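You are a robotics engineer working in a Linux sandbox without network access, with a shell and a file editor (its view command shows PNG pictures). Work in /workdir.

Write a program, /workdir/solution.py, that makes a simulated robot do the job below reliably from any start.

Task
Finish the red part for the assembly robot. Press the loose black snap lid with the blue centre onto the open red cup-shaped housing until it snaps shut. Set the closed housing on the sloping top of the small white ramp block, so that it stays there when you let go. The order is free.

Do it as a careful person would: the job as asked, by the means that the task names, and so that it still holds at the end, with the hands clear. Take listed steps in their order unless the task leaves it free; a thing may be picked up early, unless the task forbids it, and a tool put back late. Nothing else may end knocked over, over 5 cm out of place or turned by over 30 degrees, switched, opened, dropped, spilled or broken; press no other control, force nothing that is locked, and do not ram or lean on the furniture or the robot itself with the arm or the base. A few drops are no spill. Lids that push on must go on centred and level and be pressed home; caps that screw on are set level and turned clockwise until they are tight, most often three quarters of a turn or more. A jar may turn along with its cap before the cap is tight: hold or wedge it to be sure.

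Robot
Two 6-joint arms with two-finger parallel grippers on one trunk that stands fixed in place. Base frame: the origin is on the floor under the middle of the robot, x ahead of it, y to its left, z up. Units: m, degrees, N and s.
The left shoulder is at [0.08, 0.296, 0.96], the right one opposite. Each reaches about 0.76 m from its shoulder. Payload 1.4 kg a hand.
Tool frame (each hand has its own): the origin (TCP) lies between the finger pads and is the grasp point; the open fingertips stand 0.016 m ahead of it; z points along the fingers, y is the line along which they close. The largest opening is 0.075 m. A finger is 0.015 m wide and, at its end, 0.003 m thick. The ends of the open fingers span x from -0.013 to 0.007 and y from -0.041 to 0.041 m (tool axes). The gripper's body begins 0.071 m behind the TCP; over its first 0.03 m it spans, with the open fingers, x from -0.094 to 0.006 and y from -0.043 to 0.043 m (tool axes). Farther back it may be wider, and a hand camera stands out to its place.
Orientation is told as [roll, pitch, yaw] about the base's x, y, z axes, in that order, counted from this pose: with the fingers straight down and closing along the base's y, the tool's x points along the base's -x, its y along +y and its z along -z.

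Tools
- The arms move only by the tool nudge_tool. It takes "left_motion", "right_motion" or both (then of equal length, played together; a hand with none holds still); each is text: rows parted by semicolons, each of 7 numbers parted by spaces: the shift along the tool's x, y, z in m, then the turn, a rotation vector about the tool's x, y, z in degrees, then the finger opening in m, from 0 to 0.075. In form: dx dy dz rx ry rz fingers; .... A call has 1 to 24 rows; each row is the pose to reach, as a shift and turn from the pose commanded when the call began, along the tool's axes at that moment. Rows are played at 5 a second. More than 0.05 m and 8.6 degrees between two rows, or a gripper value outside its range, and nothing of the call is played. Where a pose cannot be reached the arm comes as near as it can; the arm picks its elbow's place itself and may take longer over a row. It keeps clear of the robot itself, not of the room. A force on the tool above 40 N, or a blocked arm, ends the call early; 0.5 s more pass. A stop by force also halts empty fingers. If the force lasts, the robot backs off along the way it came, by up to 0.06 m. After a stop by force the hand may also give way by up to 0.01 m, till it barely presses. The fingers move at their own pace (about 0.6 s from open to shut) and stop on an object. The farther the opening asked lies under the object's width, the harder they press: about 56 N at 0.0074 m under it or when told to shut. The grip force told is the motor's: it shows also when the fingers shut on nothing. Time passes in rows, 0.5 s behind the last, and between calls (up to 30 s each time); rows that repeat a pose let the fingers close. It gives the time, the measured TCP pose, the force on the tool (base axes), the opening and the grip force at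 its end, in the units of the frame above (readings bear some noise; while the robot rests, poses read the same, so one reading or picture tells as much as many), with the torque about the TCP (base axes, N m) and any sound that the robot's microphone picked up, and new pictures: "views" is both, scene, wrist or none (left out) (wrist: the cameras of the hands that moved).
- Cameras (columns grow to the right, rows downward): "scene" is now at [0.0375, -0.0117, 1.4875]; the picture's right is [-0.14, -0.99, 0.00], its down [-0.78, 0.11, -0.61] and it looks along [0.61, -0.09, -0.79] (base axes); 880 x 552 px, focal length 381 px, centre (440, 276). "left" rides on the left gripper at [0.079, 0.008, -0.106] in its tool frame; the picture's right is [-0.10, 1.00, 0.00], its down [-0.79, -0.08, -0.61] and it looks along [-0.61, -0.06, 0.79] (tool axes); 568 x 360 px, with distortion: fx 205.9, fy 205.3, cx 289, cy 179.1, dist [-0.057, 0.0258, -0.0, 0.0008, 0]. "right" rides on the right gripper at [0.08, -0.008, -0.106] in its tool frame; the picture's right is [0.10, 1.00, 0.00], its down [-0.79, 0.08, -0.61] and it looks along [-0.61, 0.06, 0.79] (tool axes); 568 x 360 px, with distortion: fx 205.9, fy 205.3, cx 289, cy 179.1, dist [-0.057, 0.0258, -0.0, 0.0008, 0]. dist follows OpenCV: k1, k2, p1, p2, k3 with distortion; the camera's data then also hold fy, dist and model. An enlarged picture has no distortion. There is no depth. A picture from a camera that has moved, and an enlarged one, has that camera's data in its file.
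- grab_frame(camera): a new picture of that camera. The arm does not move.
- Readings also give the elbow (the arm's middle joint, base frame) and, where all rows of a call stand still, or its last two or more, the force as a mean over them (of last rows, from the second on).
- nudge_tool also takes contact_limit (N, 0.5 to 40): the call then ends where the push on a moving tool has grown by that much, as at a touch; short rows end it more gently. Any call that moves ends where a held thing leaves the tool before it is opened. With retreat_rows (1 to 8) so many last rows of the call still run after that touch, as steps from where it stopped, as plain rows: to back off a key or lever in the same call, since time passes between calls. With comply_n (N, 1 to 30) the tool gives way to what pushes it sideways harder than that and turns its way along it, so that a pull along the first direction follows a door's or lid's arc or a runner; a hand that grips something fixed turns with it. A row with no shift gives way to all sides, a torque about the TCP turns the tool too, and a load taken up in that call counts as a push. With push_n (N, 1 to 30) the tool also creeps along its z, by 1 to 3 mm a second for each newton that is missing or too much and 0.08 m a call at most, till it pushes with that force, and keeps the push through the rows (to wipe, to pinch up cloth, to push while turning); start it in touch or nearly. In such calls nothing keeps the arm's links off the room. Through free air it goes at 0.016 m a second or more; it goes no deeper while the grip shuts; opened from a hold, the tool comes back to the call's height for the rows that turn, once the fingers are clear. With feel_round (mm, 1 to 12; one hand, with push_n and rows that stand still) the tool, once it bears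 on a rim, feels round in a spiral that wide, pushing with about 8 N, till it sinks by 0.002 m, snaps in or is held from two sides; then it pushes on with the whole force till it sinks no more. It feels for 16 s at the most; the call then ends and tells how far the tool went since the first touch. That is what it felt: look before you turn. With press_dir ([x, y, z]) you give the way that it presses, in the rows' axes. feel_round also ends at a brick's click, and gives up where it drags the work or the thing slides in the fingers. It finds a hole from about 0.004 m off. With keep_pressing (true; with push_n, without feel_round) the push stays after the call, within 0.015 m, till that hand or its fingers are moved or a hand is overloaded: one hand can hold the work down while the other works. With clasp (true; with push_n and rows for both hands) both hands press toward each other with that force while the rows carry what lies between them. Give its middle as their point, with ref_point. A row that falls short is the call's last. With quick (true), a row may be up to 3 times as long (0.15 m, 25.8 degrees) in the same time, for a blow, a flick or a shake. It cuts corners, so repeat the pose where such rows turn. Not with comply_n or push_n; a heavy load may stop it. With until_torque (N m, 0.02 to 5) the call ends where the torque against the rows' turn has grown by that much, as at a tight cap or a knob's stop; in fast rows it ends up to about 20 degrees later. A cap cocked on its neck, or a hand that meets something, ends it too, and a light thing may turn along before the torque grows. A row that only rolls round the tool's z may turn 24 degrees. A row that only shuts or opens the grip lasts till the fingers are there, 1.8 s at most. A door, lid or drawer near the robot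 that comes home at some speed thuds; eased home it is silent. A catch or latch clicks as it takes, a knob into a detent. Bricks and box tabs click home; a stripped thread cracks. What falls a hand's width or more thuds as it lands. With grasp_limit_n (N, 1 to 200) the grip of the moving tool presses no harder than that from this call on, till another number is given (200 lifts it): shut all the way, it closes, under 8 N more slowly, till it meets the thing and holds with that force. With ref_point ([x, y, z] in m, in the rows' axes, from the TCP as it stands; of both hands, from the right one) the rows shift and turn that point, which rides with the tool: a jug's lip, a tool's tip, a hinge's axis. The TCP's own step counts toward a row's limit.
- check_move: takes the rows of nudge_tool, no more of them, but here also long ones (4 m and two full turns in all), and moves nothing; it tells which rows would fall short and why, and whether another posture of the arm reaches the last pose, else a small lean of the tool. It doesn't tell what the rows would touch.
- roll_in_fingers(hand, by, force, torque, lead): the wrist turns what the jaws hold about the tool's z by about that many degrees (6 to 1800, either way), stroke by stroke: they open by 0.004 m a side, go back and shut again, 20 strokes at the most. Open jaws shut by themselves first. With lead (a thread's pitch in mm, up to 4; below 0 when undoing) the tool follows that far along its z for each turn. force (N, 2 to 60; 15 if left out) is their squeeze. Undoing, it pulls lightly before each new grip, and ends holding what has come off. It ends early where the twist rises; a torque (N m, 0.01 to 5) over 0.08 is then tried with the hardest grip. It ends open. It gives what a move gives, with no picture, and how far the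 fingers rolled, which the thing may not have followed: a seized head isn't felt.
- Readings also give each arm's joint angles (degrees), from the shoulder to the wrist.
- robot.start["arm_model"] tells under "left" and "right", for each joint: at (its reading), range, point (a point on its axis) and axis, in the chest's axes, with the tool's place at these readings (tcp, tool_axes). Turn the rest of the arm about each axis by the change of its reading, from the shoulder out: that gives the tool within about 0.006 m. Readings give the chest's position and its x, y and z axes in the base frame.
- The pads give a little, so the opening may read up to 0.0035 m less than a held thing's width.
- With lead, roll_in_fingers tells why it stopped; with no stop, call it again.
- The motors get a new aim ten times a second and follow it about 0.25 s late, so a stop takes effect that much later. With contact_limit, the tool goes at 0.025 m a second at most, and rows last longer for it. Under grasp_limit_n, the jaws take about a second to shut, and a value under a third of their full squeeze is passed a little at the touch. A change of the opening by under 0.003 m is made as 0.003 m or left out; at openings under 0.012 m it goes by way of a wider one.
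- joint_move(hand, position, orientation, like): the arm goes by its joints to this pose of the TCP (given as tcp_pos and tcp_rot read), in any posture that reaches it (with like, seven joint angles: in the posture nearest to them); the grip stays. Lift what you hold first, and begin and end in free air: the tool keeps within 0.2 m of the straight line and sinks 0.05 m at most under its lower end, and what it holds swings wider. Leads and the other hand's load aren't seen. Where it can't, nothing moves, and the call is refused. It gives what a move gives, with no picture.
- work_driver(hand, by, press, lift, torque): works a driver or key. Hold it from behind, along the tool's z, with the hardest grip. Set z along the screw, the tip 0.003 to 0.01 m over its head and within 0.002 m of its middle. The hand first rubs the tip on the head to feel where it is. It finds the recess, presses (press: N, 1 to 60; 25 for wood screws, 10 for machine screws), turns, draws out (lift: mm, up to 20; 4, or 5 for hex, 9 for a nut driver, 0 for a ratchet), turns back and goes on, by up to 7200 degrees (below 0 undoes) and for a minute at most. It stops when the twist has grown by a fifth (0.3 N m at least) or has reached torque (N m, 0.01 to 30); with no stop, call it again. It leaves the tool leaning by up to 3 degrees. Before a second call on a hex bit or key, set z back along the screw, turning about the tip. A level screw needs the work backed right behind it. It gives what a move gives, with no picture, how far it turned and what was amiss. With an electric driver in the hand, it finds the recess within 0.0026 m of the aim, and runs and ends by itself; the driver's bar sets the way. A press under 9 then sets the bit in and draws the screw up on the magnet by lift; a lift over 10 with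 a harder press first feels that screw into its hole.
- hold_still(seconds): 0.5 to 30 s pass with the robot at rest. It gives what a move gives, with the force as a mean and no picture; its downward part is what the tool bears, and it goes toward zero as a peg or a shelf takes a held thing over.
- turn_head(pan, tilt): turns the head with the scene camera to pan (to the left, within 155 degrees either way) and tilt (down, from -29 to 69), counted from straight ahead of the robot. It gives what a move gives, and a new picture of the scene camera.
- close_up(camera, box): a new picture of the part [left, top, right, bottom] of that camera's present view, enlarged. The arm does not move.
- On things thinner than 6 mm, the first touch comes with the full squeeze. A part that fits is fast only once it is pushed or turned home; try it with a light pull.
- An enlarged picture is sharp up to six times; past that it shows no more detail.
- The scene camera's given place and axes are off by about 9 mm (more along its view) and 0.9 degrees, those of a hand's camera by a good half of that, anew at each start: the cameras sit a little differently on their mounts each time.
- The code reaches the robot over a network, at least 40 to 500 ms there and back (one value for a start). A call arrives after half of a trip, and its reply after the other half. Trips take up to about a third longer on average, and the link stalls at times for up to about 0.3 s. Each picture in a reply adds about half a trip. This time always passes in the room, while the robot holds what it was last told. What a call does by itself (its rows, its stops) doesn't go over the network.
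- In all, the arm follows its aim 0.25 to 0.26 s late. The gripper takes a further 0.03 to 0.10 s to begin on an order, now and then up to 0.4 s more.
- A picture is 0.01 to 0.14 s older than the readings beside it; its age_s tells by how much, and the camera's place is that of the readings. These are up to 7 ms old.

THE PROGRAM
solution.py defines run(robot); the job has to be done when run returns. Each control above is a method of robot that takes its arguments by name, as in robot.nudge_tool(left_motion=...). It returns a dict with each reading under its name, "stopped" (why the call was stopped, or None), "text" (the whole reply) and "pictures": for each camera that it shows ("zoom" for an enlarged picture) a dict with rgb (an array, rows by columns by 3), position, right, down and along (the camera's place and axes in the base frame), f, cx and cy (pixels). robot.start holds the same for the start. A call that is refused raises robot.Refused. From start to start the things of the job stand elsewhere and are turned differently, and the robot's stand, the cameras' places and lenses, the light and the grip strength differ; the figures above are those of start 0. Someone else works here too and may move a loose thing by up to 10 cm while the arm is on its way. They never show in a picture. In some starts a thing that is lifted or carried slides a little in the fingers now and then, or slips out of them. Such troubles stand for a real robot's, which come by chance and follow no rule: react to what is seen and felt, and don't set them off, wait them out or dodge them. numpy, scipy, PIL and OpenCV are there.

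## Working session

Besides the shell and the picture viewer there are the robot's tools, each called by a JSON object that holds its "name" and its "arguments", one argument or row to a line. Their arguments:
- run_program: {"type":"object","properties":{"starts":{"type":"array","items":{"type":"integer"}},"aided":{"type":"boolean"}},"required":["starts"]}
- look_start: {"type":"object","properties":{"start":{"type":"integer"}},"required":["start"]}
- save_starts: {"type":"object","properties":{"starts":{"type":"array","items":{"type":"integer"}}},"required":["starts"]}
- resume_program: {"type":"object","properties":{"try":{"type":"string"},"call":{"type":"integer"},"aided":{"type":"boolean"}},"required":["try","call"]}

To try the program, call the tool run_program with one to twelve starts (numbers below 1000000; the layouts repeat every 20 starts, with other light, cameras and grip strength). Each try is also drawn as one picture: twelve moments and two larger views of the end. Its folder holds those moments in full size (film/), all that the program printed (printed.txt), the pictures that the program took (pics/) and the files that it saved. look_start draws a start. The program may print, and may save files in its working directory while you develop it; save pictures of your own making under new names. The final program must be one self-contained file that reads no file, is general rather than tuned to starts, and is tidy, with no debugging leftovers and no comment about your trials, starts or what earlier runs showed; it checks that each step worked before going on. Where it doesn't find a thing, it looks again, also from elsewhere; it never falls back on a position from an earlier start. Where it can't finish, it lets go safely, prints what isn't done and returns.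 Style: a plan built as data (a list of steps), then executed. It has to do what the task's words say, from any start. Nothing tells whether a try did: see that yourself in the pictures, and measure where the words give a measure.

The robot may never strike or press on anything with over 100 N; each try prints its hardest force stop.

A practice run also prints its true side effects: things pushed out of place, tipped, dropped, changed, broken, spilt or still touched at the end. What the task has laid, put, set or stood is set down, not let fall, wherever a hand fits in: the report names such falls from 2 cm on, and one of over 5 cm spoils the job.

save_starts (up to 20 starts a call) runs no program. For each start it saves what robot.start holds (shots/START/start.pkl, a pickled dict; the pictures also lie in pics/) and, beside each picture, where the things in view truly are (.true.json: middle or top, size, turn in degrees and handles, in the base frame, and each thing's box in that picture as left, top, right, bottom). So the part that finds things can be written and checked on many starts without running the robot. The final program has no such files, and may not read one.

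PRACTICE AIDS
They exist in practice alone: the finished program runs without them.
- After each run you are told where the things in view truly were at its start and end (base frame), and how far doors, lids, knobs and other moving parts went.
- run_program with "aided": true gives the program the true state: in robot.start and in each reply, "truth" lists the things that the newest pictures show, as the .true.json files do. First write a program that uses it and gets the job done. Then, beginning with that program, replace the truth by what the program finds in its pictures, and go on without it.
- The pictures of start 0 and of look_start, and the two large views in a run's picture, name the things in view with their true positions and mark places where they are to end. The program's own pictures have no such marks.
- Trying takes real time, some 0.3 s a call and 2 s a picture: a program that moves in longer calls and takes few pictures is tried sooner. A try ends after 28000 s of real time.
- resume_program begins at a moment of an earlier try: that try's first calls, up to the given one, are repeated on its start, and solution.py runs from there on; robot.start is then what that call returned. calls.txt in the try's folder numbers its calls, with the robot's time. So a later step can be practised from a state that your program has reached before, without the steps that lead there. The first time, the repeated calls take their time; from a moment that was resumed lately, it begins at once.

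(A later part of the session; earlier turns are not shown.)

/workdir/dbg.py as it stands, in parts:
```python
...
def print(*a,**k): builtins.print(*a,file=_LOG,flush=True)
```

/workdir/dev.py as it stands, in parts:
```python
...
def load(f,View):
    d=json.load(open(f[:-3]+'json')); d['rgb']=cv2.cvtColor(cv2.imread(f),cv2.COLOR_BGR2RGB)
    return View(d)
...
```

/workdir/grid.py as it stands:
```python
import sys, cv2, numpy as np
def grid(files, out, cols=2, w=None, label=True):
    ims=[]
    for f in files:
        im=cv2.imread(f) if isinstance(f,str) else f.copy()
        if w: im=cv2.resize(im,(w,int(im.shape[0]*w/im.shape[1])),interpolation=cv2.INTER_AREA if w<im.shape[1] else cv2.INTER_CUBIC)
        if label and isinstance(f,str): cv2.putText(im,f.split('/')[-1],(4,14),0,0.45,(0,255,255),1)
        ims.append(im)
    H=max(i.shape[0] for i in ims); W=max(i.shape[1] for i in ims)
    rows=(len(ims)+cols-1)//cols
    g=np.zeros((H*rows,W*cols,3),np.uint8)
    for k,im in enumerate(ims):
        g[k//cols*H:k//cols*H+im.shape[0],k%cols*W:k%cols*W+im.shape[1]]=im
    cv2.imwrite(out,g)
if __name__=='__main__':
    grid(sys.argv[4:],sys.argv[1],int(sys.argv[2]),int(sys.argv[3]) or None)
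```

```bash
cd /workdir && wc -l *.py && cat vis.py
```

```text
   421 V.py
    54 arm.py
    26 dbg.py
    19 dev.py
    72 exp.py
    66 exp_lid.py
    41 geo1.py
    41 geo2.py
    23 geo3.py
    46 geo4.py
     8 geo5.py
    38 geo6.py
    29 geo7.py
    16 grid.py
   178 hand.py
    33 id1.py
    12 id2.py
     9 id3.py
    34 kin.py
    79 parts.py
    17 plot.py
   697 solution.py
    19 t1.py
    12 t2.py
    19 t3.py
   288 vis.py
    41 xlib.py
  2338 total
import cv2
import numpy as np
from scipy.optimize import least_squares
from scipy.spatial import ConvexHull
from scipy.spatial.transform import Rotation

UP = np.array([0.0, 0.0, 1.0])
MM = 0.001


def unit(v):
    return v / (np.linalg.norm(v, axis=-1, keepdims=True) + 1e-12)


def turn(degrees):
    return cv2.Rodrigues(np.radians(np.asarray(degrees, float)))[0]


def turn_of(matrix):
    return Rotation.from_matrix(matrix).as_rotvec(degrees=True)


def angle_between(a, b):
    return np.degrees(np.arctan2(np.linalg.norm(np.cross(a, b)), a @ b))


def turn_onto(a, b):
    """The smallest rotation that takes direction a to direction b."""
    axis = np.cross(a, b)
    return turn(axis / (np.linalg.norm(axis) + 1e-12) * angle_between(a, b))


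class Pose:
    def __init__(self, p, R=None):
        self.p = np.array(p, float)
        self.R = np.eye(3) if R is None else np.array(R, float)

    def __matmul__(self, other):
        if isinstance(other, Pose):
            return Pose(self.p + self.R @ other.p, self.R @ other.R)
        return np.asarray(other) @ self.R.T + self.p

    def inverse(self):
        return Pose(-self.R.T @ self.p, self.R.T)

    def shifted(self, by):
        return Pose(self.p + by, self.R)

    @property
    def axis(self):
        return self.R[:, 2]


class View:
    """A picture together with its camera."""

    def __init__(self, picture):
        self.rgb = cv2.GaussianBlur(np.asarray(picture["rgb"], np.float32), (0, 0), 0.8)
        axes = np.column_stack([picture[k] for k in ("right", "down", "along")])
        self.pose = Pose(picture["position"], Rotation.from_matrix(axes).as_matrix())
        self.focal = np.array([picture["f"], picture.get("fy", picture["f"])], float)
        self.centre = np.array([picture["cx"], picture["cy"]], float) - 0.5
        self.radial = np.asarray(picture.get("dist", (0, 0)), float)[:2]
        self.size = np.array(self.rgb.shape[1::-1])

    def stretch(self, xy):
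        r2 = np.minimum((xy ** 2).sum(-1, keepdims=True), 4.0)
        return 1 + self.radial[0] * r2 + self.radial[1] * r2 ** 2

    def project(self, points):
        local = (points - self.pose.p) @ self.pose.R
        xy = local[..., :2] / np.maximum(local[..., 2:], MM)
        return xy * self.stretch(xy) * self.focal + self.centre

    def ray(self, pixel):
        xy = bent = (np.asarray(pixel, float) - self.centre) / self.focal
        for _ in range(8):
            xy = bent / self.stretch(xy)
        return unit(np.append(xy, np.ones_like(xy[..., :1]), -1)) @ self.pose.R.T

    def at_height(self, pixel, z):
        ray = self.ray(pixel)
        return self.pose.p + ray * (z - self.pose.p[2]) / min(ray[2], -0.01)

    def scale(self, point):
        """Pixels for a metre at that point."""
        return self.focal[0] / max((point - self.pose.p) @ self.pose.axis, 0.01)

    def shows(self, pixels, margin=0):
        return ((pixels >= margin) & (pixels <= self.size - 1 - margin)).all(-1)

    def sample(self, pixels):
        x, y = np.moveaxis(pixels.astype(np.float32), -1, 0)
        return cv2.remap(self.rgb, x, y, cv2.INTER_LINEAR, borderMode=cv2.BORDER_REPLICATE)


def feature(name, rgb):
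    """How red, blue, dark or pale (less like wood) a colour is, whatever the light's strength."""
    r, g, b = np.moveaxis(rgb, -1, 0)
    if name == "red":
        return (r - g) / (r + g + 20)
    if name == "blue":
        return (b - r) / (b + r + 60)
    if name == "dark":
        return -0.5 * np.log(r + g + 40)
    if name == "any":
        return np.stack([2 * feature("dark", rgb), 1.5 * feature("pale", rgb)], -1)
    return np.log((b + 12) / (r + 12))


def rings(*profile):
    """Points of a turned piece, from (radius, height) pairs in mm."""
    a = np.linspace(0, 2 * np.pi, 120, endpoint=False)
    return MM * np.vstack([np.c_[r * np.cos(a), r * np.sin(a), np.full_like(a, h)] for r, h in profile])


def outline(view, pose, cloud, count):
    """Evenly spread points on the outline of a convex piece, their outward normals, and the outline."""
    pixels = view.project(pose @ cloud)
    a = cv2.convexHull(pixels.astype(np.float32), returnPoints=False).ravel()
    b = np.roll(a, -1)
    steps = pixels[b] - pixels[a]
    lengths = np.linalg.norm(steps, axis=1) + 1e-9
    ends = np.cumsum(lengths)
    along = (np.arange(count) + 0.5) * ends[-1] / count
    k = np.searchsorted(ends, along)
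    rest = ((ends[k] - along) / lengths[k])[:, None]
    normals = steps[k, ::-1] * (1, -1) / lengths[k, None]
    return cloud[a[k]] * rest + cloud[b[k]] * (1 - rest), normals, pixels[a].astype(np.float32)


def within(polygon, pixels, margin=0.0):
    return np.array([cv2.pointPolygonTest(polygon, (float(u), float(v)), True) > -margin
                     for u, v in pixels], bool)


class Turned:
    """A turned part: convex pieces, each with the picture feature that falls off at its outline."""

    freedom = np.array([1, 1, 0])

    def __init__(self, *pieces, above=-1.0):
        self.pieces, self.above = pieces, above * MM
        self.cloud = np.vstack([cloud for _, cloud, _ in pieces])

    def edges(self, view, pose):
        lines = [outline(view, pose, cloud, count) for _, cloud, count in self.pieces]
        for (kind, _, _), line in zip(self.pieces, lines):
            points, normals, _ = line
            keep = points[:, 2] > self.above
            for (other_kind, _, _), other in zip(self.pieces, lines):
                if other is not line and other_kind == kind:
                    keep &= ~within(other[2], view.project(pose @ points), 1.0)
            yield kind, points[keep], normals[keep]


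def find_edges(view, kind, pixels, normals, reach):
    """For each point the offset along its normal to the best edge nearby, and that edge's strength."""
    offsets = np.arange(-reach - 4, reach + 5.0)
    line = pixels[:, None] + offsets[:, None] * normals[:, None]
    tangents = (normals[:, ::-1] * (1, -1))[:, None]
    colours = np.mean([view.sample(line + k * tangents) for k in (-2, 0, 2)], axis=0)
    change = np.linalg.norm(colours[:, :-2] - colours[:, 2:], axis=2)
    level = feature(kind, colours)
    drop = level[:, :-2] - level[:, 2:]
    if kind == "any":
        drop = np.linalg.norm(drop, axis=2)
    offsets, rows = offsets[1:-1], np.arange(len(pixels))
    nearness = (1 - 0.5 * (offsets / reach) ** 2) * (np.abs(offsets) <= reach)
    rough = np.clip(np.argmax(np.sqrt(np.maximum(drop, 0) * change) * nearness, axis=1), 3, len(offsets) - 4)
    best = rough + np.argmax([change[rows, rough + k] for k in range(-2, 3)], axis=0) - 2
    before, peak, after = (change[rows, best + k] for k in (-1, 0, 1))
    fine = 0.5 * (before - after) / np.minimum(before - 2 * peak + after, -1e-9)
    return offsets[best] + np.clip(fine, -1, 1), drop[rows, rough] * (peak >= np.maximum(before, after))


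EDGE_STRENGTH = {"red": 0.05, "blue": 0.05, "dark": 0.04, "any": 0.03}


def fit(view, shape, guess, lean=5.0, reaches=(3, 2, 1.2, 0.8, 0.8), covers=()):
    """Moves the shape's edges onto the picture's. Gives the pose and the share of edges found."""
    pose, share = guess, 0.0
    leeway = 0.05 * np.linalg.norm(guess.p - view.pose.p)
    for reach_mm in reaches:
        scale = view.scale(pose.p) * MM
        reach = int(np.clip(round(reach_mm * scale), 3, 45))
        found = []
        for kind, points, normals in shape.edges(view, pose):
            pixels = view.project(pose @ points)
            keep = view.shows(pixels, 4)
            for polygon in covers:
                keep &= ~within(polygon, pixels, scale)
            if keep.any():
                offsets, strength = find_edges(view, kind, pixels[keep], normals[keep], reach)
                found.append((points[keep], normals[keep], offsets, strength / EDGE_STRENGTH[kind]))
        if sum(len(f[0]) for f in found) < 30:
            return pose, 0.0
        points, normals, offsets, strength = (np.concatenate(column) for column in zip(*found))
        targets = view.project(pose @ points) + normals * offsets[:, None]
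        weights = np.clip(strength - 0.5, 0, 1)
        spread = max(0.6, reach / 6)
        start = pose

        def moved(x):
            return Pose(start.p + x[:3] * MM, start.R @ turn(x[3:] * shape.freedom))

        def misses(x):
            return ((view.project(moved(x) @ points) - targets) * normals).sum(1)

        def residuals(x):
            off = misses(x) / spread
            robust = np.sign(off) * np.sqrt(np.log1p(off ** 2))
            pose = moved(x)
            return np.r_[0.5 * weights * robust, (pose.axis - guess.axis) / np.radians(lean), x[5] / 20,
                         (pose.p - guess.p) / leeway]

        x = least_squares(residuals, np.zeros(6), method="lm", max_nfev=200).x
        pose = moved(x)
        share = np.mean((np.abs(misses(x)) < max(1.5, 0.4 * scale)) & (strength > 1))
    return pose, share


class Block:
    """A flat-sided part made of convex pieces, each given by its edges (pairs of corners in mm)."""

    freedom = np.array([1, 1, 1])

    def __init__(self, *pieces):
        pieces = [MM * np.array(piece, float) for piece in pieces]
        self.faces = [ConvexHull(piece.reshape(-1, 3)).equations for piece in pieces]
        self.cloud = np.vstack(pieces).reshape(-1, 3)
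        points, tangents = [], []
        for a, b in np.vstack(pieces):
            count = int(np.linalg.norm(b - a) / (2.5 * MM))
            points += [a + (b - a) * (n + 0.5) / count for n in range(count)]
            tangents += [unit(b - a)] * count
        self.points, self.tangents = np.array(points), np.array(tangents)

    def edges(self, view, pose):
        toward = unit(pose.inverse() @ view.pose.p - self.points)
        seen = np.ones(len(self.points), bool)
        for faces in self.faces:
            depth = -(self.points @ faces[:, :3].T + faces[:, 3]) - 0.3 * MM
            rate = toward @ faces[:, :3].T
            reached = depth / np.where(rate == 0, 1e-9, rate)
            enters = np.where(rate < 0, reached, 0).max(1).clip(0)
            leaves = np.where(rate >= 0, reached, np.inf).min(1)
            seen &= enters >= leaves
        points = self.points[seen]
        steps = view.project(pose @ (points + self.tangents[seen] * MM)) - view.project(pose @ points)
        yield "any", points, unit(steps[:, ::-1] * (1, -1))


def search(view, shape, guesses, radius, keep=3):
    """Slides each guess across the picture and gives the placings whose edges match best."""
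    shrink = min(1.0, 1 / (view.scale(guesses[0].p) * MM))
    small = cv2.resize(view.rgb, None, fx=shrink, fy=shrink, interpolation=cv2.INTER_AREA)
    half = int(radius * view.scale(guesses[0].p) * shrink) + 1
    maps, results = {}, []

    def edge_map(kind, sector):
        if (kind, sector) not in maps:
            level = feature(kind, small)
            dx, dy = (cv2.Sobel(level, cv2.CV_32F, *order) / 8 for order in ((1, 0), (0, 1)))
            c, s = np.cos(sector * np.pi / 8), np.sin(sector * np.pi / 8)
            across, along = -(dx * c + dy * s), np.abs(dy * c - dx * s)
            if kind == "any":
                across, along = np.linalg.norm(across, axis=2), np.linalg.norm(along, axis=2)
            match = np.clip((across - along) / (1.5 * EDGE_STRENGTH[kind]), 0, 1).astype(np.float32)
            maps[kind, sector] = np.pad(cv2.GaussianBlur(match, (0, 0), 1.0), 2 * half)
        return maps[kind, sector]

    for guess in guesses:
        total, count = np.zeros((2 * half + 1,) * 2, np.float32), 0
        for kind, points, normals in shape.edges(view, guess):
            cells = np.rint((view.project(guess @ points) + 0.5) * shrink - 0.5).astype(int) + half
            sectors = np.rint(np.arctan2(normals[:, 1], normals[:, 0]) * 8 / np.pi).astype(int) % 16
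            count += len(points)
            for (u, v), sector in zip(cells, sectors):
                window = edge_map(kind, sector)[v:v + 2 * half + 1, u:u + 2 * half + 1]
                if min(u, v) >= 0 and window.shape == total.shape:
                    total += window
        _, score, _, best = cv2.minMaxLoc(total)
        middle = guess @ shape.cloud.mean(0)
        ray = view.ray(view.project(middle) + (np.array(best) - half) / shrink)
        there = view.pose.p + ray * ((middle - view.pose.p) @ view.pose.axis) / (ray @ view.pose.axis)
        results.append((score / max(count, 1), guess.shifted(there - middle)))
    return [pose for _, pose in sorted(results, key=lambda result: -result[0])[:keep]]
```

```bash
cd /workdir && cat parts.py arm.py hand.py dbg.py exp.py mk.sh
```

```text
# ---------------------------------------------------------------- the parts (mm, origin under the middle)

BENCH_Z = 0.92
RAMP_SLOPE = 22.0


def ramp_top(x):
    return 21.4 - x * np.tan(np.radians(RAMP_SLOPE))


def ramp_shape():
    def across(x, z, end=24.8):
        return (x, -24.8, z), (x, end, z)

    def along(y, above):
        return (-27, y, ramp_top(-27) + above), (27, y, ramp_top(27) + above)

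    def uprights(corners, low, high):
        return [((x, y, low(x)), (x, y, high(x))) for x, y in corners]

    corners = [(a * x, b * y) for x, y in ((31, 24.8), (29.8, 26)) for a in (-1, 1) for b in (-1, 1)]
    wedge = [across(31, 0), across(-31, 0), ((-29.8, 26, 0), (29.8, 26, 0)), ((-29.8, -26, 0), (29.8, -26, 0)),
             across(-31, 31.2), across(-28.8, ramp_top(-28.8)), across(27.2, ramp_top(27.2), 23.6),
             along(-26, -1.1), along(-24.9, 0), along(23.6, 0),
             *uprights(corners, lambda x: 0, lambda x: ramp_top(x) - 2.7)]
    lip = [across(31, 13.5), across(27.9, 14.7, 23.6),
           *uprights([(x, y) for x in (27.2, 31) for y in (-24.8, 24.8)], lambda x: 8, lambda x: 9)]
    rail = [along(26, 2.6), along(23.7, 2.4),
            *uprights([(x, y) for x in (-27, 27) for y in (23.6, 26)], lambda x: ramp_top(x) - 2, ramp_top)]
    return Block(wedge, lip, rail)


RAMP = ramp_shape()
HOUSING = Turned(("red", rings((22.6, 0), (22.6, 2.8)), 140),
                 ("red", rings((19.72, 2.8), (19.87, 24.3), (17.75, 26.57)), 140))
LID = Turned(("any", rings((20, 4.15), (20, 9.27), (19.44, 10)), 140),
             ("blue", rings((9.0, 10.3)), 100))
LID_TOP = Turned(*LID.pieces, above=4.5)
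SURE_FIT = {HOUSING: 0.85, LID: 0.8, LID_TOP: 0.8, RAMP: 0.8}


def spots(view, shape, bench):
    """Places on the bench where a patch of the part's colour and rough size shows."""
    kind, height, least, most = {HOUSING: ("red", 0.013, 300, 3500), LID: ("blue", 0.01, 40, 500),
                                 RAMP: ("pale", 0.02, 700, 6500)}[shape]
    level = feature(kind, view.rgb)
    wood = np.array([(x, y, bench) for x in np.linspace(0.4, 0.65, 12) for y in np.linspace(-0.25, 0.3, 24)])
    pixels = view.project(wood)
    pixels = np.rint(pixels[view.shows(pixels)]).astype(int)
    if len(pixels) < 10:
        return []
    samples = view.rgb[pixels[:, 1], pixels[:, 0]]
    colour = np.median(samples[samples.sum(1) >= np.median(samples.sum(1))], axis=0)
    mask = level > feature(kind, colour) + {"red": 0.22, "blue": 0.33, "pale": 0.16}[kind]
    if shape is RAMP:
        mask &= view.rgb.sum(2) > 0.6 * colour.sum()
    _, _, stats, middles = cv2.connectedComponentsWithStats(mask.astype(np.uint8))
    found = []
    for area, middle in zip(stats[1:, cv2.CC_STAT_AREA], middles[1:]):
        place = view.at_height(middle, bench + height)
        if least < area / (view.scale(place) * MM) ** 2 < most and 0.25 < place[0] < 0.73 and abs(place[1]) < 0.55:
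            found.append(Pose(place - UP * height))
    return sorted(found, key=lambda pose: np.linalg.norm(pose.p[:2] - (0.48, 0.05)))


def locate(view, shape, guess, radius, lean, any_turn=False, covers=()):
    """The part's pose near the guess and the share of its edges that were found."""
    fits = [] if any_turn else [fit(view, shape, guess, lean, covers=covers)]
    if fits and fits[0][1] >= SURE_FIT[shape]:
        return fits[0]
    sight = guess.p - view.pose.p
    depths = (0,) if np.linalg.norm(sight) > 0.4 else (-0.016, -0.008, 0, 0.008, 0.016)
    yaws = range(0, 360, 8) if any_turn else (-5, 0, 5) if shape is RAMP else (0,)
    guesses = [Pose(guess.p + unit(sight) * depth, guess.R @ turn(UP * yaw)) for depth in depths for yaw in yaws]
    starts = search(view, shape, guesses, radius, keep=4 if shape is RAMP else 2)
    fits += [fit(view, shape, start, lean, covers=covers) for start in starts]
    return max(fits, key=lambda result: result[1])


# ---------------------------------------------------------------- the arms

FINGERS_DOWN = np.diag([-1.0, 1.0, -1.0])
JOINTS = [0, 1, 3, 4, 5, 6]
STIFFNESS = np.radians([80, 80, 80, 40, 10, 10])          # N m for a degree of lag
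FRICTION = np.array([0.15, 0.8, 0.55, 0.4, 0.22, 0.33])   # degrees by which a moving joint lags
STRAIGHT_ELBOW = 15.0


def tool_turn(heading, tilt):
    """Fingers that close level and lean outward along the heading."""
    return turn(UP * heading) @ turn((0, -tilt, 0)) @ FINGERS_DOWN


class Arm:
    """The kinematics of an arm, from the robot's own description of it."""

    def __init__(self, start, side):
        model = start["arm_model"][side]
        self.zero, self.limits, points, self.axes = (np.array(model[key], float)[JOINTS]
                                                     for key in ("at", "range", "point", "axis"))
        self.limits[2, 0] = max(self.limits[2, 0], STRAIGHT_ELBOW)
        self.axes = unit(self.axes)
        self.points = points + start["chest position"]
        self.tool = Pose(np.add(model["tcp"], start["chest position"]),
                         Rotation.from_matrix(np.transpose(model["tool_axes"])).as_matrix())

    def state(self, joints):
        """The tool's pose, and how it shifts (m) and turns (rad) for a radian of each joint."""
        link, points, axes = Pose((0, 0, 0)), [], []
        for point, axis, angle in zip(self.points, self.axes, joints - self.zero):
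            points.append(link @ point)
            axes.append(link.R @ axis)
            R = turn(axis * angle)
            link = link @ Pose(point - R @ point, R)
        tool = link @ self.tool
        return tool, np.hstack([np.cross(axes, tool.p - np.array(points)), axes]).T

    def solve(self, goal, joints):
        """The joint angles for a pose of the tool, or None where it is out of reach."""
        for _ in range(30):
            tool, rates = self.state(joints)
            miss = np.r_[goal.p - tool.p, np.radians(turn_of(goal.R @ tool.R.T))]
            if np.linalg.norm(miss) < 5e-5:
                return joints
            step = np.degrees(np.linalg.solve(rates.T @ rates + 1e-5 * np.eye(6), rates.T @ miss))
            joints = np.clip(joints + step / max(1, np.abs(step).max() / 20), *self.limits.T)
        return None

    def heading(self, point):
        x, y, _ = point - self.points[0]
        return np.degrees(np.arctan2(y, x))


# ---------------------------------------------------------------- eyes and hands

TIP = np.array([0.0062, 0.0, 0.0155])
TIP_HALF_THICKNESS = 0.0013
FINE_JOINTS = [0, 1, 3]
GOOD_FIT = {HOUSING: 0.6, LID: 0.6, RAMP: 0.5}


class Trouble(Exception):
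    """A step did not work; the robot lets go, looks again and plans anew."""


class Eye:
    """A camera that finds the parts."""

    name = "scene"
    lean = 1.5

    def __init__(self, robot):
        self.robot = robot
        self.whole = View(robot.start["pictures"][self.name])

    def take(self, reply):
        return View(next(iter(reply["pictures"].values())))

    def overview(self):
        self.whole = self.take(self.robot.grab_frame(camera=self.name))
        return self.whole

    def close_up(self, points, margin):
        pixels = self.whole.project(points)
        border = margin * self.whole.scale(points.mean(0))
        low, high = pixels.min(0) - border, pixels.max(0) + border
        size = np.clip(high - low, self.whole.size / 6, self.whole.size)
        corner = np.clip((low + high - size) / 2, 0, self.whole.size - size)
        return self.take(self.robot.close_up(camera=self.name, box=[int(v) for v in (*corner, *(corner + size))]))

    def inspect(self, shape, guess, radius, any_turn=False):
        view = self.close_up(guess @ shape.cloud, radius)
        pose, share = locate(view, shape, guess, radius, self.lean, any_turn)
        DBG(view, [(shape, pose)], share)
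        return pose if share >= GOOD_FIT[shape] else None


class Hand(Eye):
    """An arm with its gripper and camera. `pose` is the tool's pose as read, put right by what the camera saw."""

    lean = 6.0

    def __init__(self, robot, side):
        self.name = side
        super().__init__(robot)
        self.arm = Arm(robot.start, side)
        self.lag = np.zeros(6)
        self.reply = robot.start
        self.mount = self.read().inverse() @ self.whole.pose
        self.skew = np.eye(3)
        self.mount_error = None
        self.opening = self.reply[side + "_gripper_width"]
        self.note(robot.start)

    def read(self):
        rpy = Rotation.from_euler("xyz", self.reply[self.name + "_tcp_rot"], degrees=True)
        return Pose(self.reply[self.name + "_tcp_pos"], rpy.as_matrix() @ FINGERS_DOWN)

    def note(self, reply=None):
        self.reply = reply or self.reply
        self.pose = self.read() @ Pose((0, 0, 0), self.skew)
        self.width = self.reply[self.name + "_gripper_width"]
        self.joints = np.array(self.reply[self.name + "_joint angles"])[JOINTS]
        self.whole.pose = self.pose @ self.mount

    def take(self, reply):
        if self.name + "_tcp_pos" in reply:
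            self.note(reply)
        view = super().take(reply)
        view.pose = self.pose @ self.mount
        return view

    def drive(self, change, stride=0.035, hold=0, loaded=False):
        """Shifts the motors' aim by these angles in one call, and keeps track of how far each joint lags."""
        before, aim = self.joints, self.joints + self.lag
        step = self.arm.state(aim)[0].inverse() @ self.arm.state(aim + change)[0]
        spin = turn_of(step.R)
        count = int(np.clip(np.ceil(max(np.linalg.norm(step.p) / stride, np.linalg.norm(spin) / 7)), 1, 24 - hold))
        parts = [(k + 1) / count for k in range(count)] + [1.0] * hold
        rows = ";".join(" ".join(f"{v:.5f}" for v in (*step.p * part, *spin * part, self.opening)) for part in parts)
        self.note(self.robot.nudge_tool(**{self.name + "_motion": rows}))
        self.lag = aim + change - self.joints
        DBGMOVE(self, change)
        if self.reply["stopped"]:
            self.lag = np.zeros(6)
            raise Trouble(f"the {self.name} hand was stopped: {self.reply['stopped']}")
        if not loaded:
            moved = self.joints - before
            self.lag += 0.5 * (np.abs(moved) > 0.35) * (np.sign(moved) * FRICTION - self.lag)

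    def advance(self, angles, stride=0.035):
        """Turns the joints by these angles, allowing for their friction; the others are left at ease."""
        way = np.sign(angles)
        self.drive(angles + way * np.maximum(FRICTION, way * self.lag) - self.lag, stride)

    def go(self, goal, within=0.006, tries=2, stride=0.035):
        """Moves straight through free air."""
        for _ in range(tries):
            step = self.read().inverse() @ Pose(goal.p, goal.R @ self.skew.T)
            joints = self.arm.solve(self.arm.state(self.joints)[0] @ step, self.joints)
            if joints is None:
                raise Trouble(f"the {self.name} hand cannot reach its goal")
            angles = joints - self.joints
            self.advance(angles * (np.abs(angles) > 0.15), stride)
            DBGMISS(self, goal.p)
            if np.linalg.norm(goal.p - self.pose.p) < within:
                return

    def creep(self, point, shift, least):
        """Shifts a point of the hand finely, by one joint for each direction: base, shoulder and wrist."""
        rates = self.arm.state(self.joints)[1][:, FINE_JOINTS]
        rates = rates[:3] + np.cross(rates[3:].T, point - self.pose.p).T
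        turns = np.linalg.solve(rates, shift)
        angles = np.zeros(6)
        angles[FINE_JOINTS] = np.degrees(turns) * (np.abs(turns) * np.linalg.norm(rates, axis=0) > least)
        goal = self.pose.p + shift
        if angles.any():
            self.advance(angles, stride=0.008)
            DBGMISS(self, goal)
        return angles.any()

    def lean_on(self, point, force):
        """Changes the push of the hand at that point by this force, and leaves its pose as it is."""
        wrench = np.r_[force, np.cross(point - self.pose.p, force)]
        self.drive(self.arm.state(self.joints)[1].T @ wrench / STIFFNESS, stride=0.01, hold=1, loaded=True)

    def set_fingers(self, opening):
        self.opening = opening
        self.drive(np.zeros(6), hold=2)

    def find_fingertips(self):
        """Finds the camera's true place on the hand from where it sees the two open fingertips."""
        span = np.array([0, self.width / 2 + TIP_HALF_THICKNESS, 0])
        tips = self.pose @ np.array([TIP - span, TIP + span])
        view = self.close_up(tips, 0.02)
        scale = view.scale(tips[0])
        grid = np.dstack(np.meshgrid(*map(np.arange, view.size))).astype(float)
        grey, rays = view.rgb[..., :2].sum(2), []
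        for tip in tips:
            pixel = view.project(tip)
            ahead = unit(view.project(tip + self.pose.R @ (MM, 0, 0)) - pixel)
            near = np.linalg.norm(grid - pixel, axis=2) < 0.018 * scale
            if not near.any():
                return False
            dark, light = np.percentile(grey[near], (4, 60))
            _, labels, stats, _ = cv2.connectedComponentsWithStats((near & (grey < (dark + light) / 2)).astype(np.uint8))
            if light < 1.6 * dark or len(stats) < 2:
                return False
            finger = grid[labels == 1 + np.argmax(stats[1:, cv2.CC_STAT_AREA])]
            reach = finger @ ahead
            end = finger[reach > reach.max() - 0.7 * MM * scale].mean(0)
            rays.append(view.ray(end + ahead * (reach.max() - end @ ahead)) @ self.pose.R)
        ranges = np.linalg.lstsq(np.column_stack([-rays[0], rays[1]]), 2 * span, rcond=None)[0]
        seen = self.mount.p + ranges[:, None] * np.array(rays)
        error = seen.mean(0) - TIP
        print('   tips', (error*1000).round(1), ((seen[1] - seen[0] - 2*span)*1000).round(1))
        if np.linalg.norm(error) > 0.016 or np.linalg.norm(seen[1] - seen[0] - 2 * span) > 0.002:
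            return False
        self.mount_error = error
        self.mount = self.mount.shifted(-error)
        self.note()
        return True

    def level_by(self, standing):
        """Takes the hand's true lean from a part that stands on the bench; gives that part's corrected pose."""
        in_tool = self.pose.inverse() @ standing
        self.skew = self.read().R.T @ turn_onto(standing.axis, UP) @ self.pose.R
        self.note()
        return self.pose @ in_tool


import os
np.set_printoptions(precision=4,suppress=True,linewidth=200)
DBGN=[0]
def DBG(view,items,share=None,tag=''):
    im=cv2.cvtColor((255*(np.clip(view.rgb,0,255)/255)**0.7).astype(np.uint8),cv2.COLOR_RGB2BGR)
    for shape,pose in items:
        if pose is None: continue
        for f,pts,n in shape.edges(view,pose):
            for u,v in view.project(pose@pts):
                if abs(u)<1e4 and abs(v)<1e4: cv2.circle(im,(int(round(u)),int(round(v))),1,(0,255,0),-1)
    DBGN[0]+=1
    cv2.putText(im,f'{tag} {np.round(share,2) if share is not None else ""}',(4,34),0,0.5,(0,255,255),1)
    cv2.imwrite(f'dbg_{DBGN[0]:03d}.jpg',im)
    print(f'   pic {DBGN[0]} {tag}',*[f'{pose.p} lean {turn_of(turn_onto(UP,pose.axis))[:2].round(1)}' for _,pose in items if pose is not None],np.round(share,2) if share is not None else '')
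def DBGMOVE(h,change):
    r=h.reply
    extra={k:v for k,v in r.items() if not k.startswith(('left_','right_','chest','head','text','truth','pictures')) and k!='t' and v is not None and 'allow' not in k}
    print(f'   {h.name[0]} t{r["t"]} at',(h.pose.p*1000).round(1),'q',h.joints,'lag',h.lag.round(2),'F',r.get(h.name+'_mean force',r[h.name+'_wrist_force']),'w',h.width,r[h.name+'_grip_force'],extra or '')
def DBGMISS(h,p):
    a=np.radians(h.joints[0]); d=(h.pose.p-p)*1000
    print('      miss r,t,z',np.round([d[0]*np.cos(a)+d[1]*np.sin(a),-d[0]*np.sin(a)+d[1]*np.cos(a),d[2]],1))
_LOG=open('log.txt','w')
import builtins
def print(*a,**k): builtins.print(*a,file=_LOG,flush=True)
def TRUTH(h):
    t=h.robot.grab_frame(camera='scene').get('truth') or []
    if isinstance(t,dict): t=t.get('things',t)
    d={x['name']:x for x in t}
    print('TRUTH',{k:(d[k]['centre'],d[k]['tilt']) for k in ('snap lid','flanged housing') if k in d})
def run(robot):
    rng=np.random.default_rng()
    eye=Eye(robot); eye.whole=eye.take(robot.turn_head(pan=0,tilt=50))
    lid=eye.inspect(LID,spots(eye.whole,LID,BENCH_Z)[0],.02); hs=eye.inspect(HOUSING,spots(eye.whole,HOUSING,BENCH_Z)[0],.02)
    lid.p[2]=hs.p[2]=.92
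    h=Hand(robot,'right')
    head=h.arm.heading
    tilt=31
    h.go(Pose([.38,-.3,1.03],tool_turn(0,tilt)))
    R=tool_turn(head(lid.p),tilt)
    at=lambda p,z: Pose(p+UP*z-R@TIP,R)
    h.go(at(lid.p,.055))
    h.find_fingertips()
    lid=h.level_by(h.inspect(LID,lid,.03))
    h.opening=.056
    h.go(at(lid.p,.02),within=.002)
    lid=h.level_by(h.inspect(LID,lid,.01))
    for k in range(6):
        if not h.creep(h.pose@TIP,lid.p+UP*.0035-h.pose@TIP,np.array([.7,1.5,1])*MM): break
    h.set_fingers(0)
    lid=h.inspect(LID,lid,.01); print('tip vs lid',(h.pose@TIP-lid.p)*1000)
    held=h.pose.inverse()@lid
    h.go(h.pose.shifted(UP*.035))
    h.go(Pose(hs.p+UP*.042-tool_turn(head(hs.p),tilt)@held.p,tool_turn(head(hs.p),tilt)))
    a=rng.uniform(0,2*np.pi); off=np.array([np.cos(a),np.sin(a),0])*rng.uniform(0,.0001); print('OFFSET',off*1000)
    def look():
        nonlocal hs,held,lid
        view=h.close_up(np.vstack([hs@HOUSING.cloud,h.pose@held@LID.cloud]),.004)
        lid,s1=locate(view,LID_TOP,h.pose@held,.004,6); held=h.pose.inverse()@lid
        hs,s2=locate(view,HOUSING,hs,.006,6,covers=[outline(view,lid,LID.cloud,8)[2]])
        DBG(view,[(LID,lid),(HOUSING,hs)],(s1,s2))
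        d=turn((0,0,-h.joints[0]))@(hs.R.T@(lid.p-hs.p))*1000
        print('LOOK lid-housing r,t,z',d.round(2),round(angle_between(lid.axis,hs.axis),1),'held',held.p*1000)
        return d*MM
    def toward(d): return turn((0,0,h.joints[0]))@d
    for z in (.036,):
        hs=h.level_by(h.inspect(HOUSING,hs,.025))
        look()
        R=turn_onto(lid.axis,UP)@h.pose.R
        h.go(Pose(hs.p+UP*z-R@held.p,R),within=.003,stride=.01)
    size=.003
    for trial in range(7):
        a=rng.uniform(0,2*np.pi); off=np.array([np.cos(a),np.sin(a),0])*size; size-=.0004; print('TRIAL',off*1000)
        for k in range(2):
            look()
            R=turn_onto(lid.axis,hs.axis)@h.pose.R
            h.go(Pose(hs@(off+UP*.032)-R@held.p,R),within=.003,stride=.01)
        d=look()
        for k in range(4):
            h.advance(np.array([0,np.degrees(max(d[2]-.022,.003)/.49),0,0,0,0]),stride=.004)
            d=look()
            if d[2]<.026: break
        print('CONTACT',(d*1000).round(1)); f=0; snap=False
        for df in (8,6,2,2,2,2):
            h.lean_on(lid.p,-UP*df); f+=df
            if h.reply.get('heard'): snap=True; break
        print('RESULT',f,snap,h.reply['right_wrist_force'],h.lag.round(1)); d=look(); print('AFTER',(d*1000).round(1))
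        if snap: break
        h.lean_on(lid.p,UP*f)
        h.drive(-h.lag,loaded=True)
        h.go(h.pose.shifted(UP*.012))
    try:
        for k in range(16):
            last=(f,h.lag.round(1),h.reply['right_wrist_force'],(h.arm.state(h.joints+h.lag)[0].p-h.arm.state(h.joints)[0].p).round(3)); h.lean_on(lid.p,-UP*1); f+=1
    except Trouble as t: print('BLOCKED after',last)
    else: h.lean_on(lid.p,UP*f)
    h.set_fingers(.056)
cat vis.py parts.py arm.py hand.py dbg.py exp.py > solution.py
cat vis.py parts.py arm.py > V.py
```

```bash
cd /workdir && cat shots/0/pics/000_scene.true.json | head -c 2500; echo; cat dev.py; python3 - <<'E'
import json,pickle,numpy as np
for n in range(20):
    t=json.load(open(f'shots/{n}/pics/000_scene.true.json'))
    if isinstance(t,dict): t=t.get('things',t)
    s=pickle.load(open(f'shots/{n}/start.pkl','rb'))
    print(n,s['left_tcp_pos'],s['right_tcp_pos'],s['chest position'],s['head pan, tilt'])
    for x in t:
        print('    ',x['name'],x.get('centre') or x.get('top'),x.get('size'),x.get('turn'),x.get('yaw'))
    if n>1: break
E
```

```text
{"time_s": 0.0, "things": [{"name": "flanged housing", "centre": [0.514, -0.045, 0.932], "size": [0.046, 0.046, 0.025], "yaw": 53.0, "tilt": 0, "foot_top_z": [0.92, 0.945], "box": [408, 250, 431, 275]}, {"name": "steep ramp block", "centre": [0.576, 0.085, 0.938], "size": [0.062, 0.052, 0.036], "yaw": 52.0, "tilt": 0, "foot_top_z": [0.92, 0.956], "box": [333, 233, 373, 264]}, {"name": "snap lid", "centre": [0.55, -0.111, 0.925], "size": [0.04, 0.04, 0.01], "yaw": 0.0, "tilt": 0, "foot_top_z": [0.92, 0.93], "box": [439, 239, 459, 255]}, {"name": "card box", "centre": [0.695, 0.288, 0.95], "size": [0.12, 0.1, 0.06], "yaw": 21.0, "tilt": 0, "foot_top_z": [0.92, 0.98], "box": [220, 176, 290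, 244]}, {"name": "workpiece", "centre": [0.715, -0.281, 0.936], "size": [0.04, 0.04, 0.025], "yaw": 120.0, "tilt": 0, "foot_top_z": [0.924, 0.949], "box": [500, 177, 519, 193]}, {"name": "blue kit tray", "centre": [0.715, -0.306, 0.926], "size": [0.16, 0.11, 0.013], "yaw": 0.0, "tilt": 0, "foot_top_z": [0.92, 0.933], "box": [489, 165, 552, 215]}]}
import json, cv2, numpy as np, glob
from grid import grid
np.set_printoptions(precision=4,suppress=True,linewidth=200)
def load(f,View):
    d=json.load(open(f[:-3]+'json')); d['rgb']=cv2.cvtColor(cv2.imread(f),cv2.COLOR_BGR2RGB)
    return View(d)
def draw(view,items,crop=None,up=1,gamma=0.7):
    im=cv2.cvtColor((255*(view.rgb/255)**gamma).astype(np.uint8),cv2.COLOR_RGB2BGR)
    im=cv2.resize(im,None,fx=up,fy=up,interpolation=cv2.INTER_CUBIC)
    allp=[]
    for shape,pose in items:
        for f,pts,n in shape.edges(view,pose):
            uv=(view.project(pose@pts)+0.5)*up-0.5; allp.append(uv)
            for u,v in uv:
                if abs(u)<1e4 and abs(v)<1e4: cv2.circle(im,(int(round(u)),int(round(v))),1,(0,255,0),-1)
    if crop:
        a=np.vstack(allp); c=((a.min(0)+a.max(0))/2).astype(int)
        im=cv2.getRectSubPix(im,crop,(float(c[0]),float(c[1])))
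    return im
0 [0.2975, 0.2457, 0.8831] [0.2987, -0.2453, 0.8841] [0.0, -0.0001, 0.96] [-8.0, 52.1]
     flanged housing [0.514, -0.045, 0.932] [0.046, 0.046, 0.025] None 53.0
     steep ramp block [0.576, 0.085, 0.938] [0.062, 0.052, 0.036] None 52.0
     snap lid [0.55, -0.111, 0.925] [0.04, 0.04, 0.01] None 0.0
     card box [0.695, 0.288, 0.95] [0.12, 0.1, 0.06] None 21.0
     workpiece [0.715, -0.281, 0.936] [0.04, 0.04, 0.025] None 120.0
     blue kit tray [0.715, -0.306, 0.926] [0.16, 0.11, 0.013] None 0.0
1 [0.3096, 0.2992, 1.0329] [0.2369, -0.4632, 1.0344] [0.0002, 0.0, 0.96] [-10.2, 57.6]
     flanged housing [0.479, 0.077, 0.932] [0.046, 0.046, 0.025] None 113.0
     steep ramp block [0.48, 0.168, 0.938] [0.062, 0.052, 0.036] None -149.0
     card box [0.645, 0.288, 0.95] [0.12, 0.1, 0.06] None 21.0
     bench scale tare button [0.594, -0.537, 0.939] None None None
     fixture board [0.669, 0.524, 0.923] [0.374, 0.222, 0.006] None 0.0
     snap lid [0.5, -0.087, 0.925] [0.04, 0.04, 0.01] None 0.0
2 [0.3054, 0.2998, 1.0331] [0.2382, -0.4618, 1.0343] [0.0002, 0.0002, 0.96] [28.0, 47.0]
     flanged housing [0.555, 0.004, 0.932] [0.046, 0.046, 0.025] None -167.0
     steep ramp block [0.478, 0.235, 0.938] [0.062, 0.052, 0.036] None -104.0
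     card box [0.645, 0.338, 0.95] [0.12, 0.1, 0.06] None 21.0
     snap lid [0.5, -0.064, 0.925] [0.04, 0.04, 0.01] None 0.0
```

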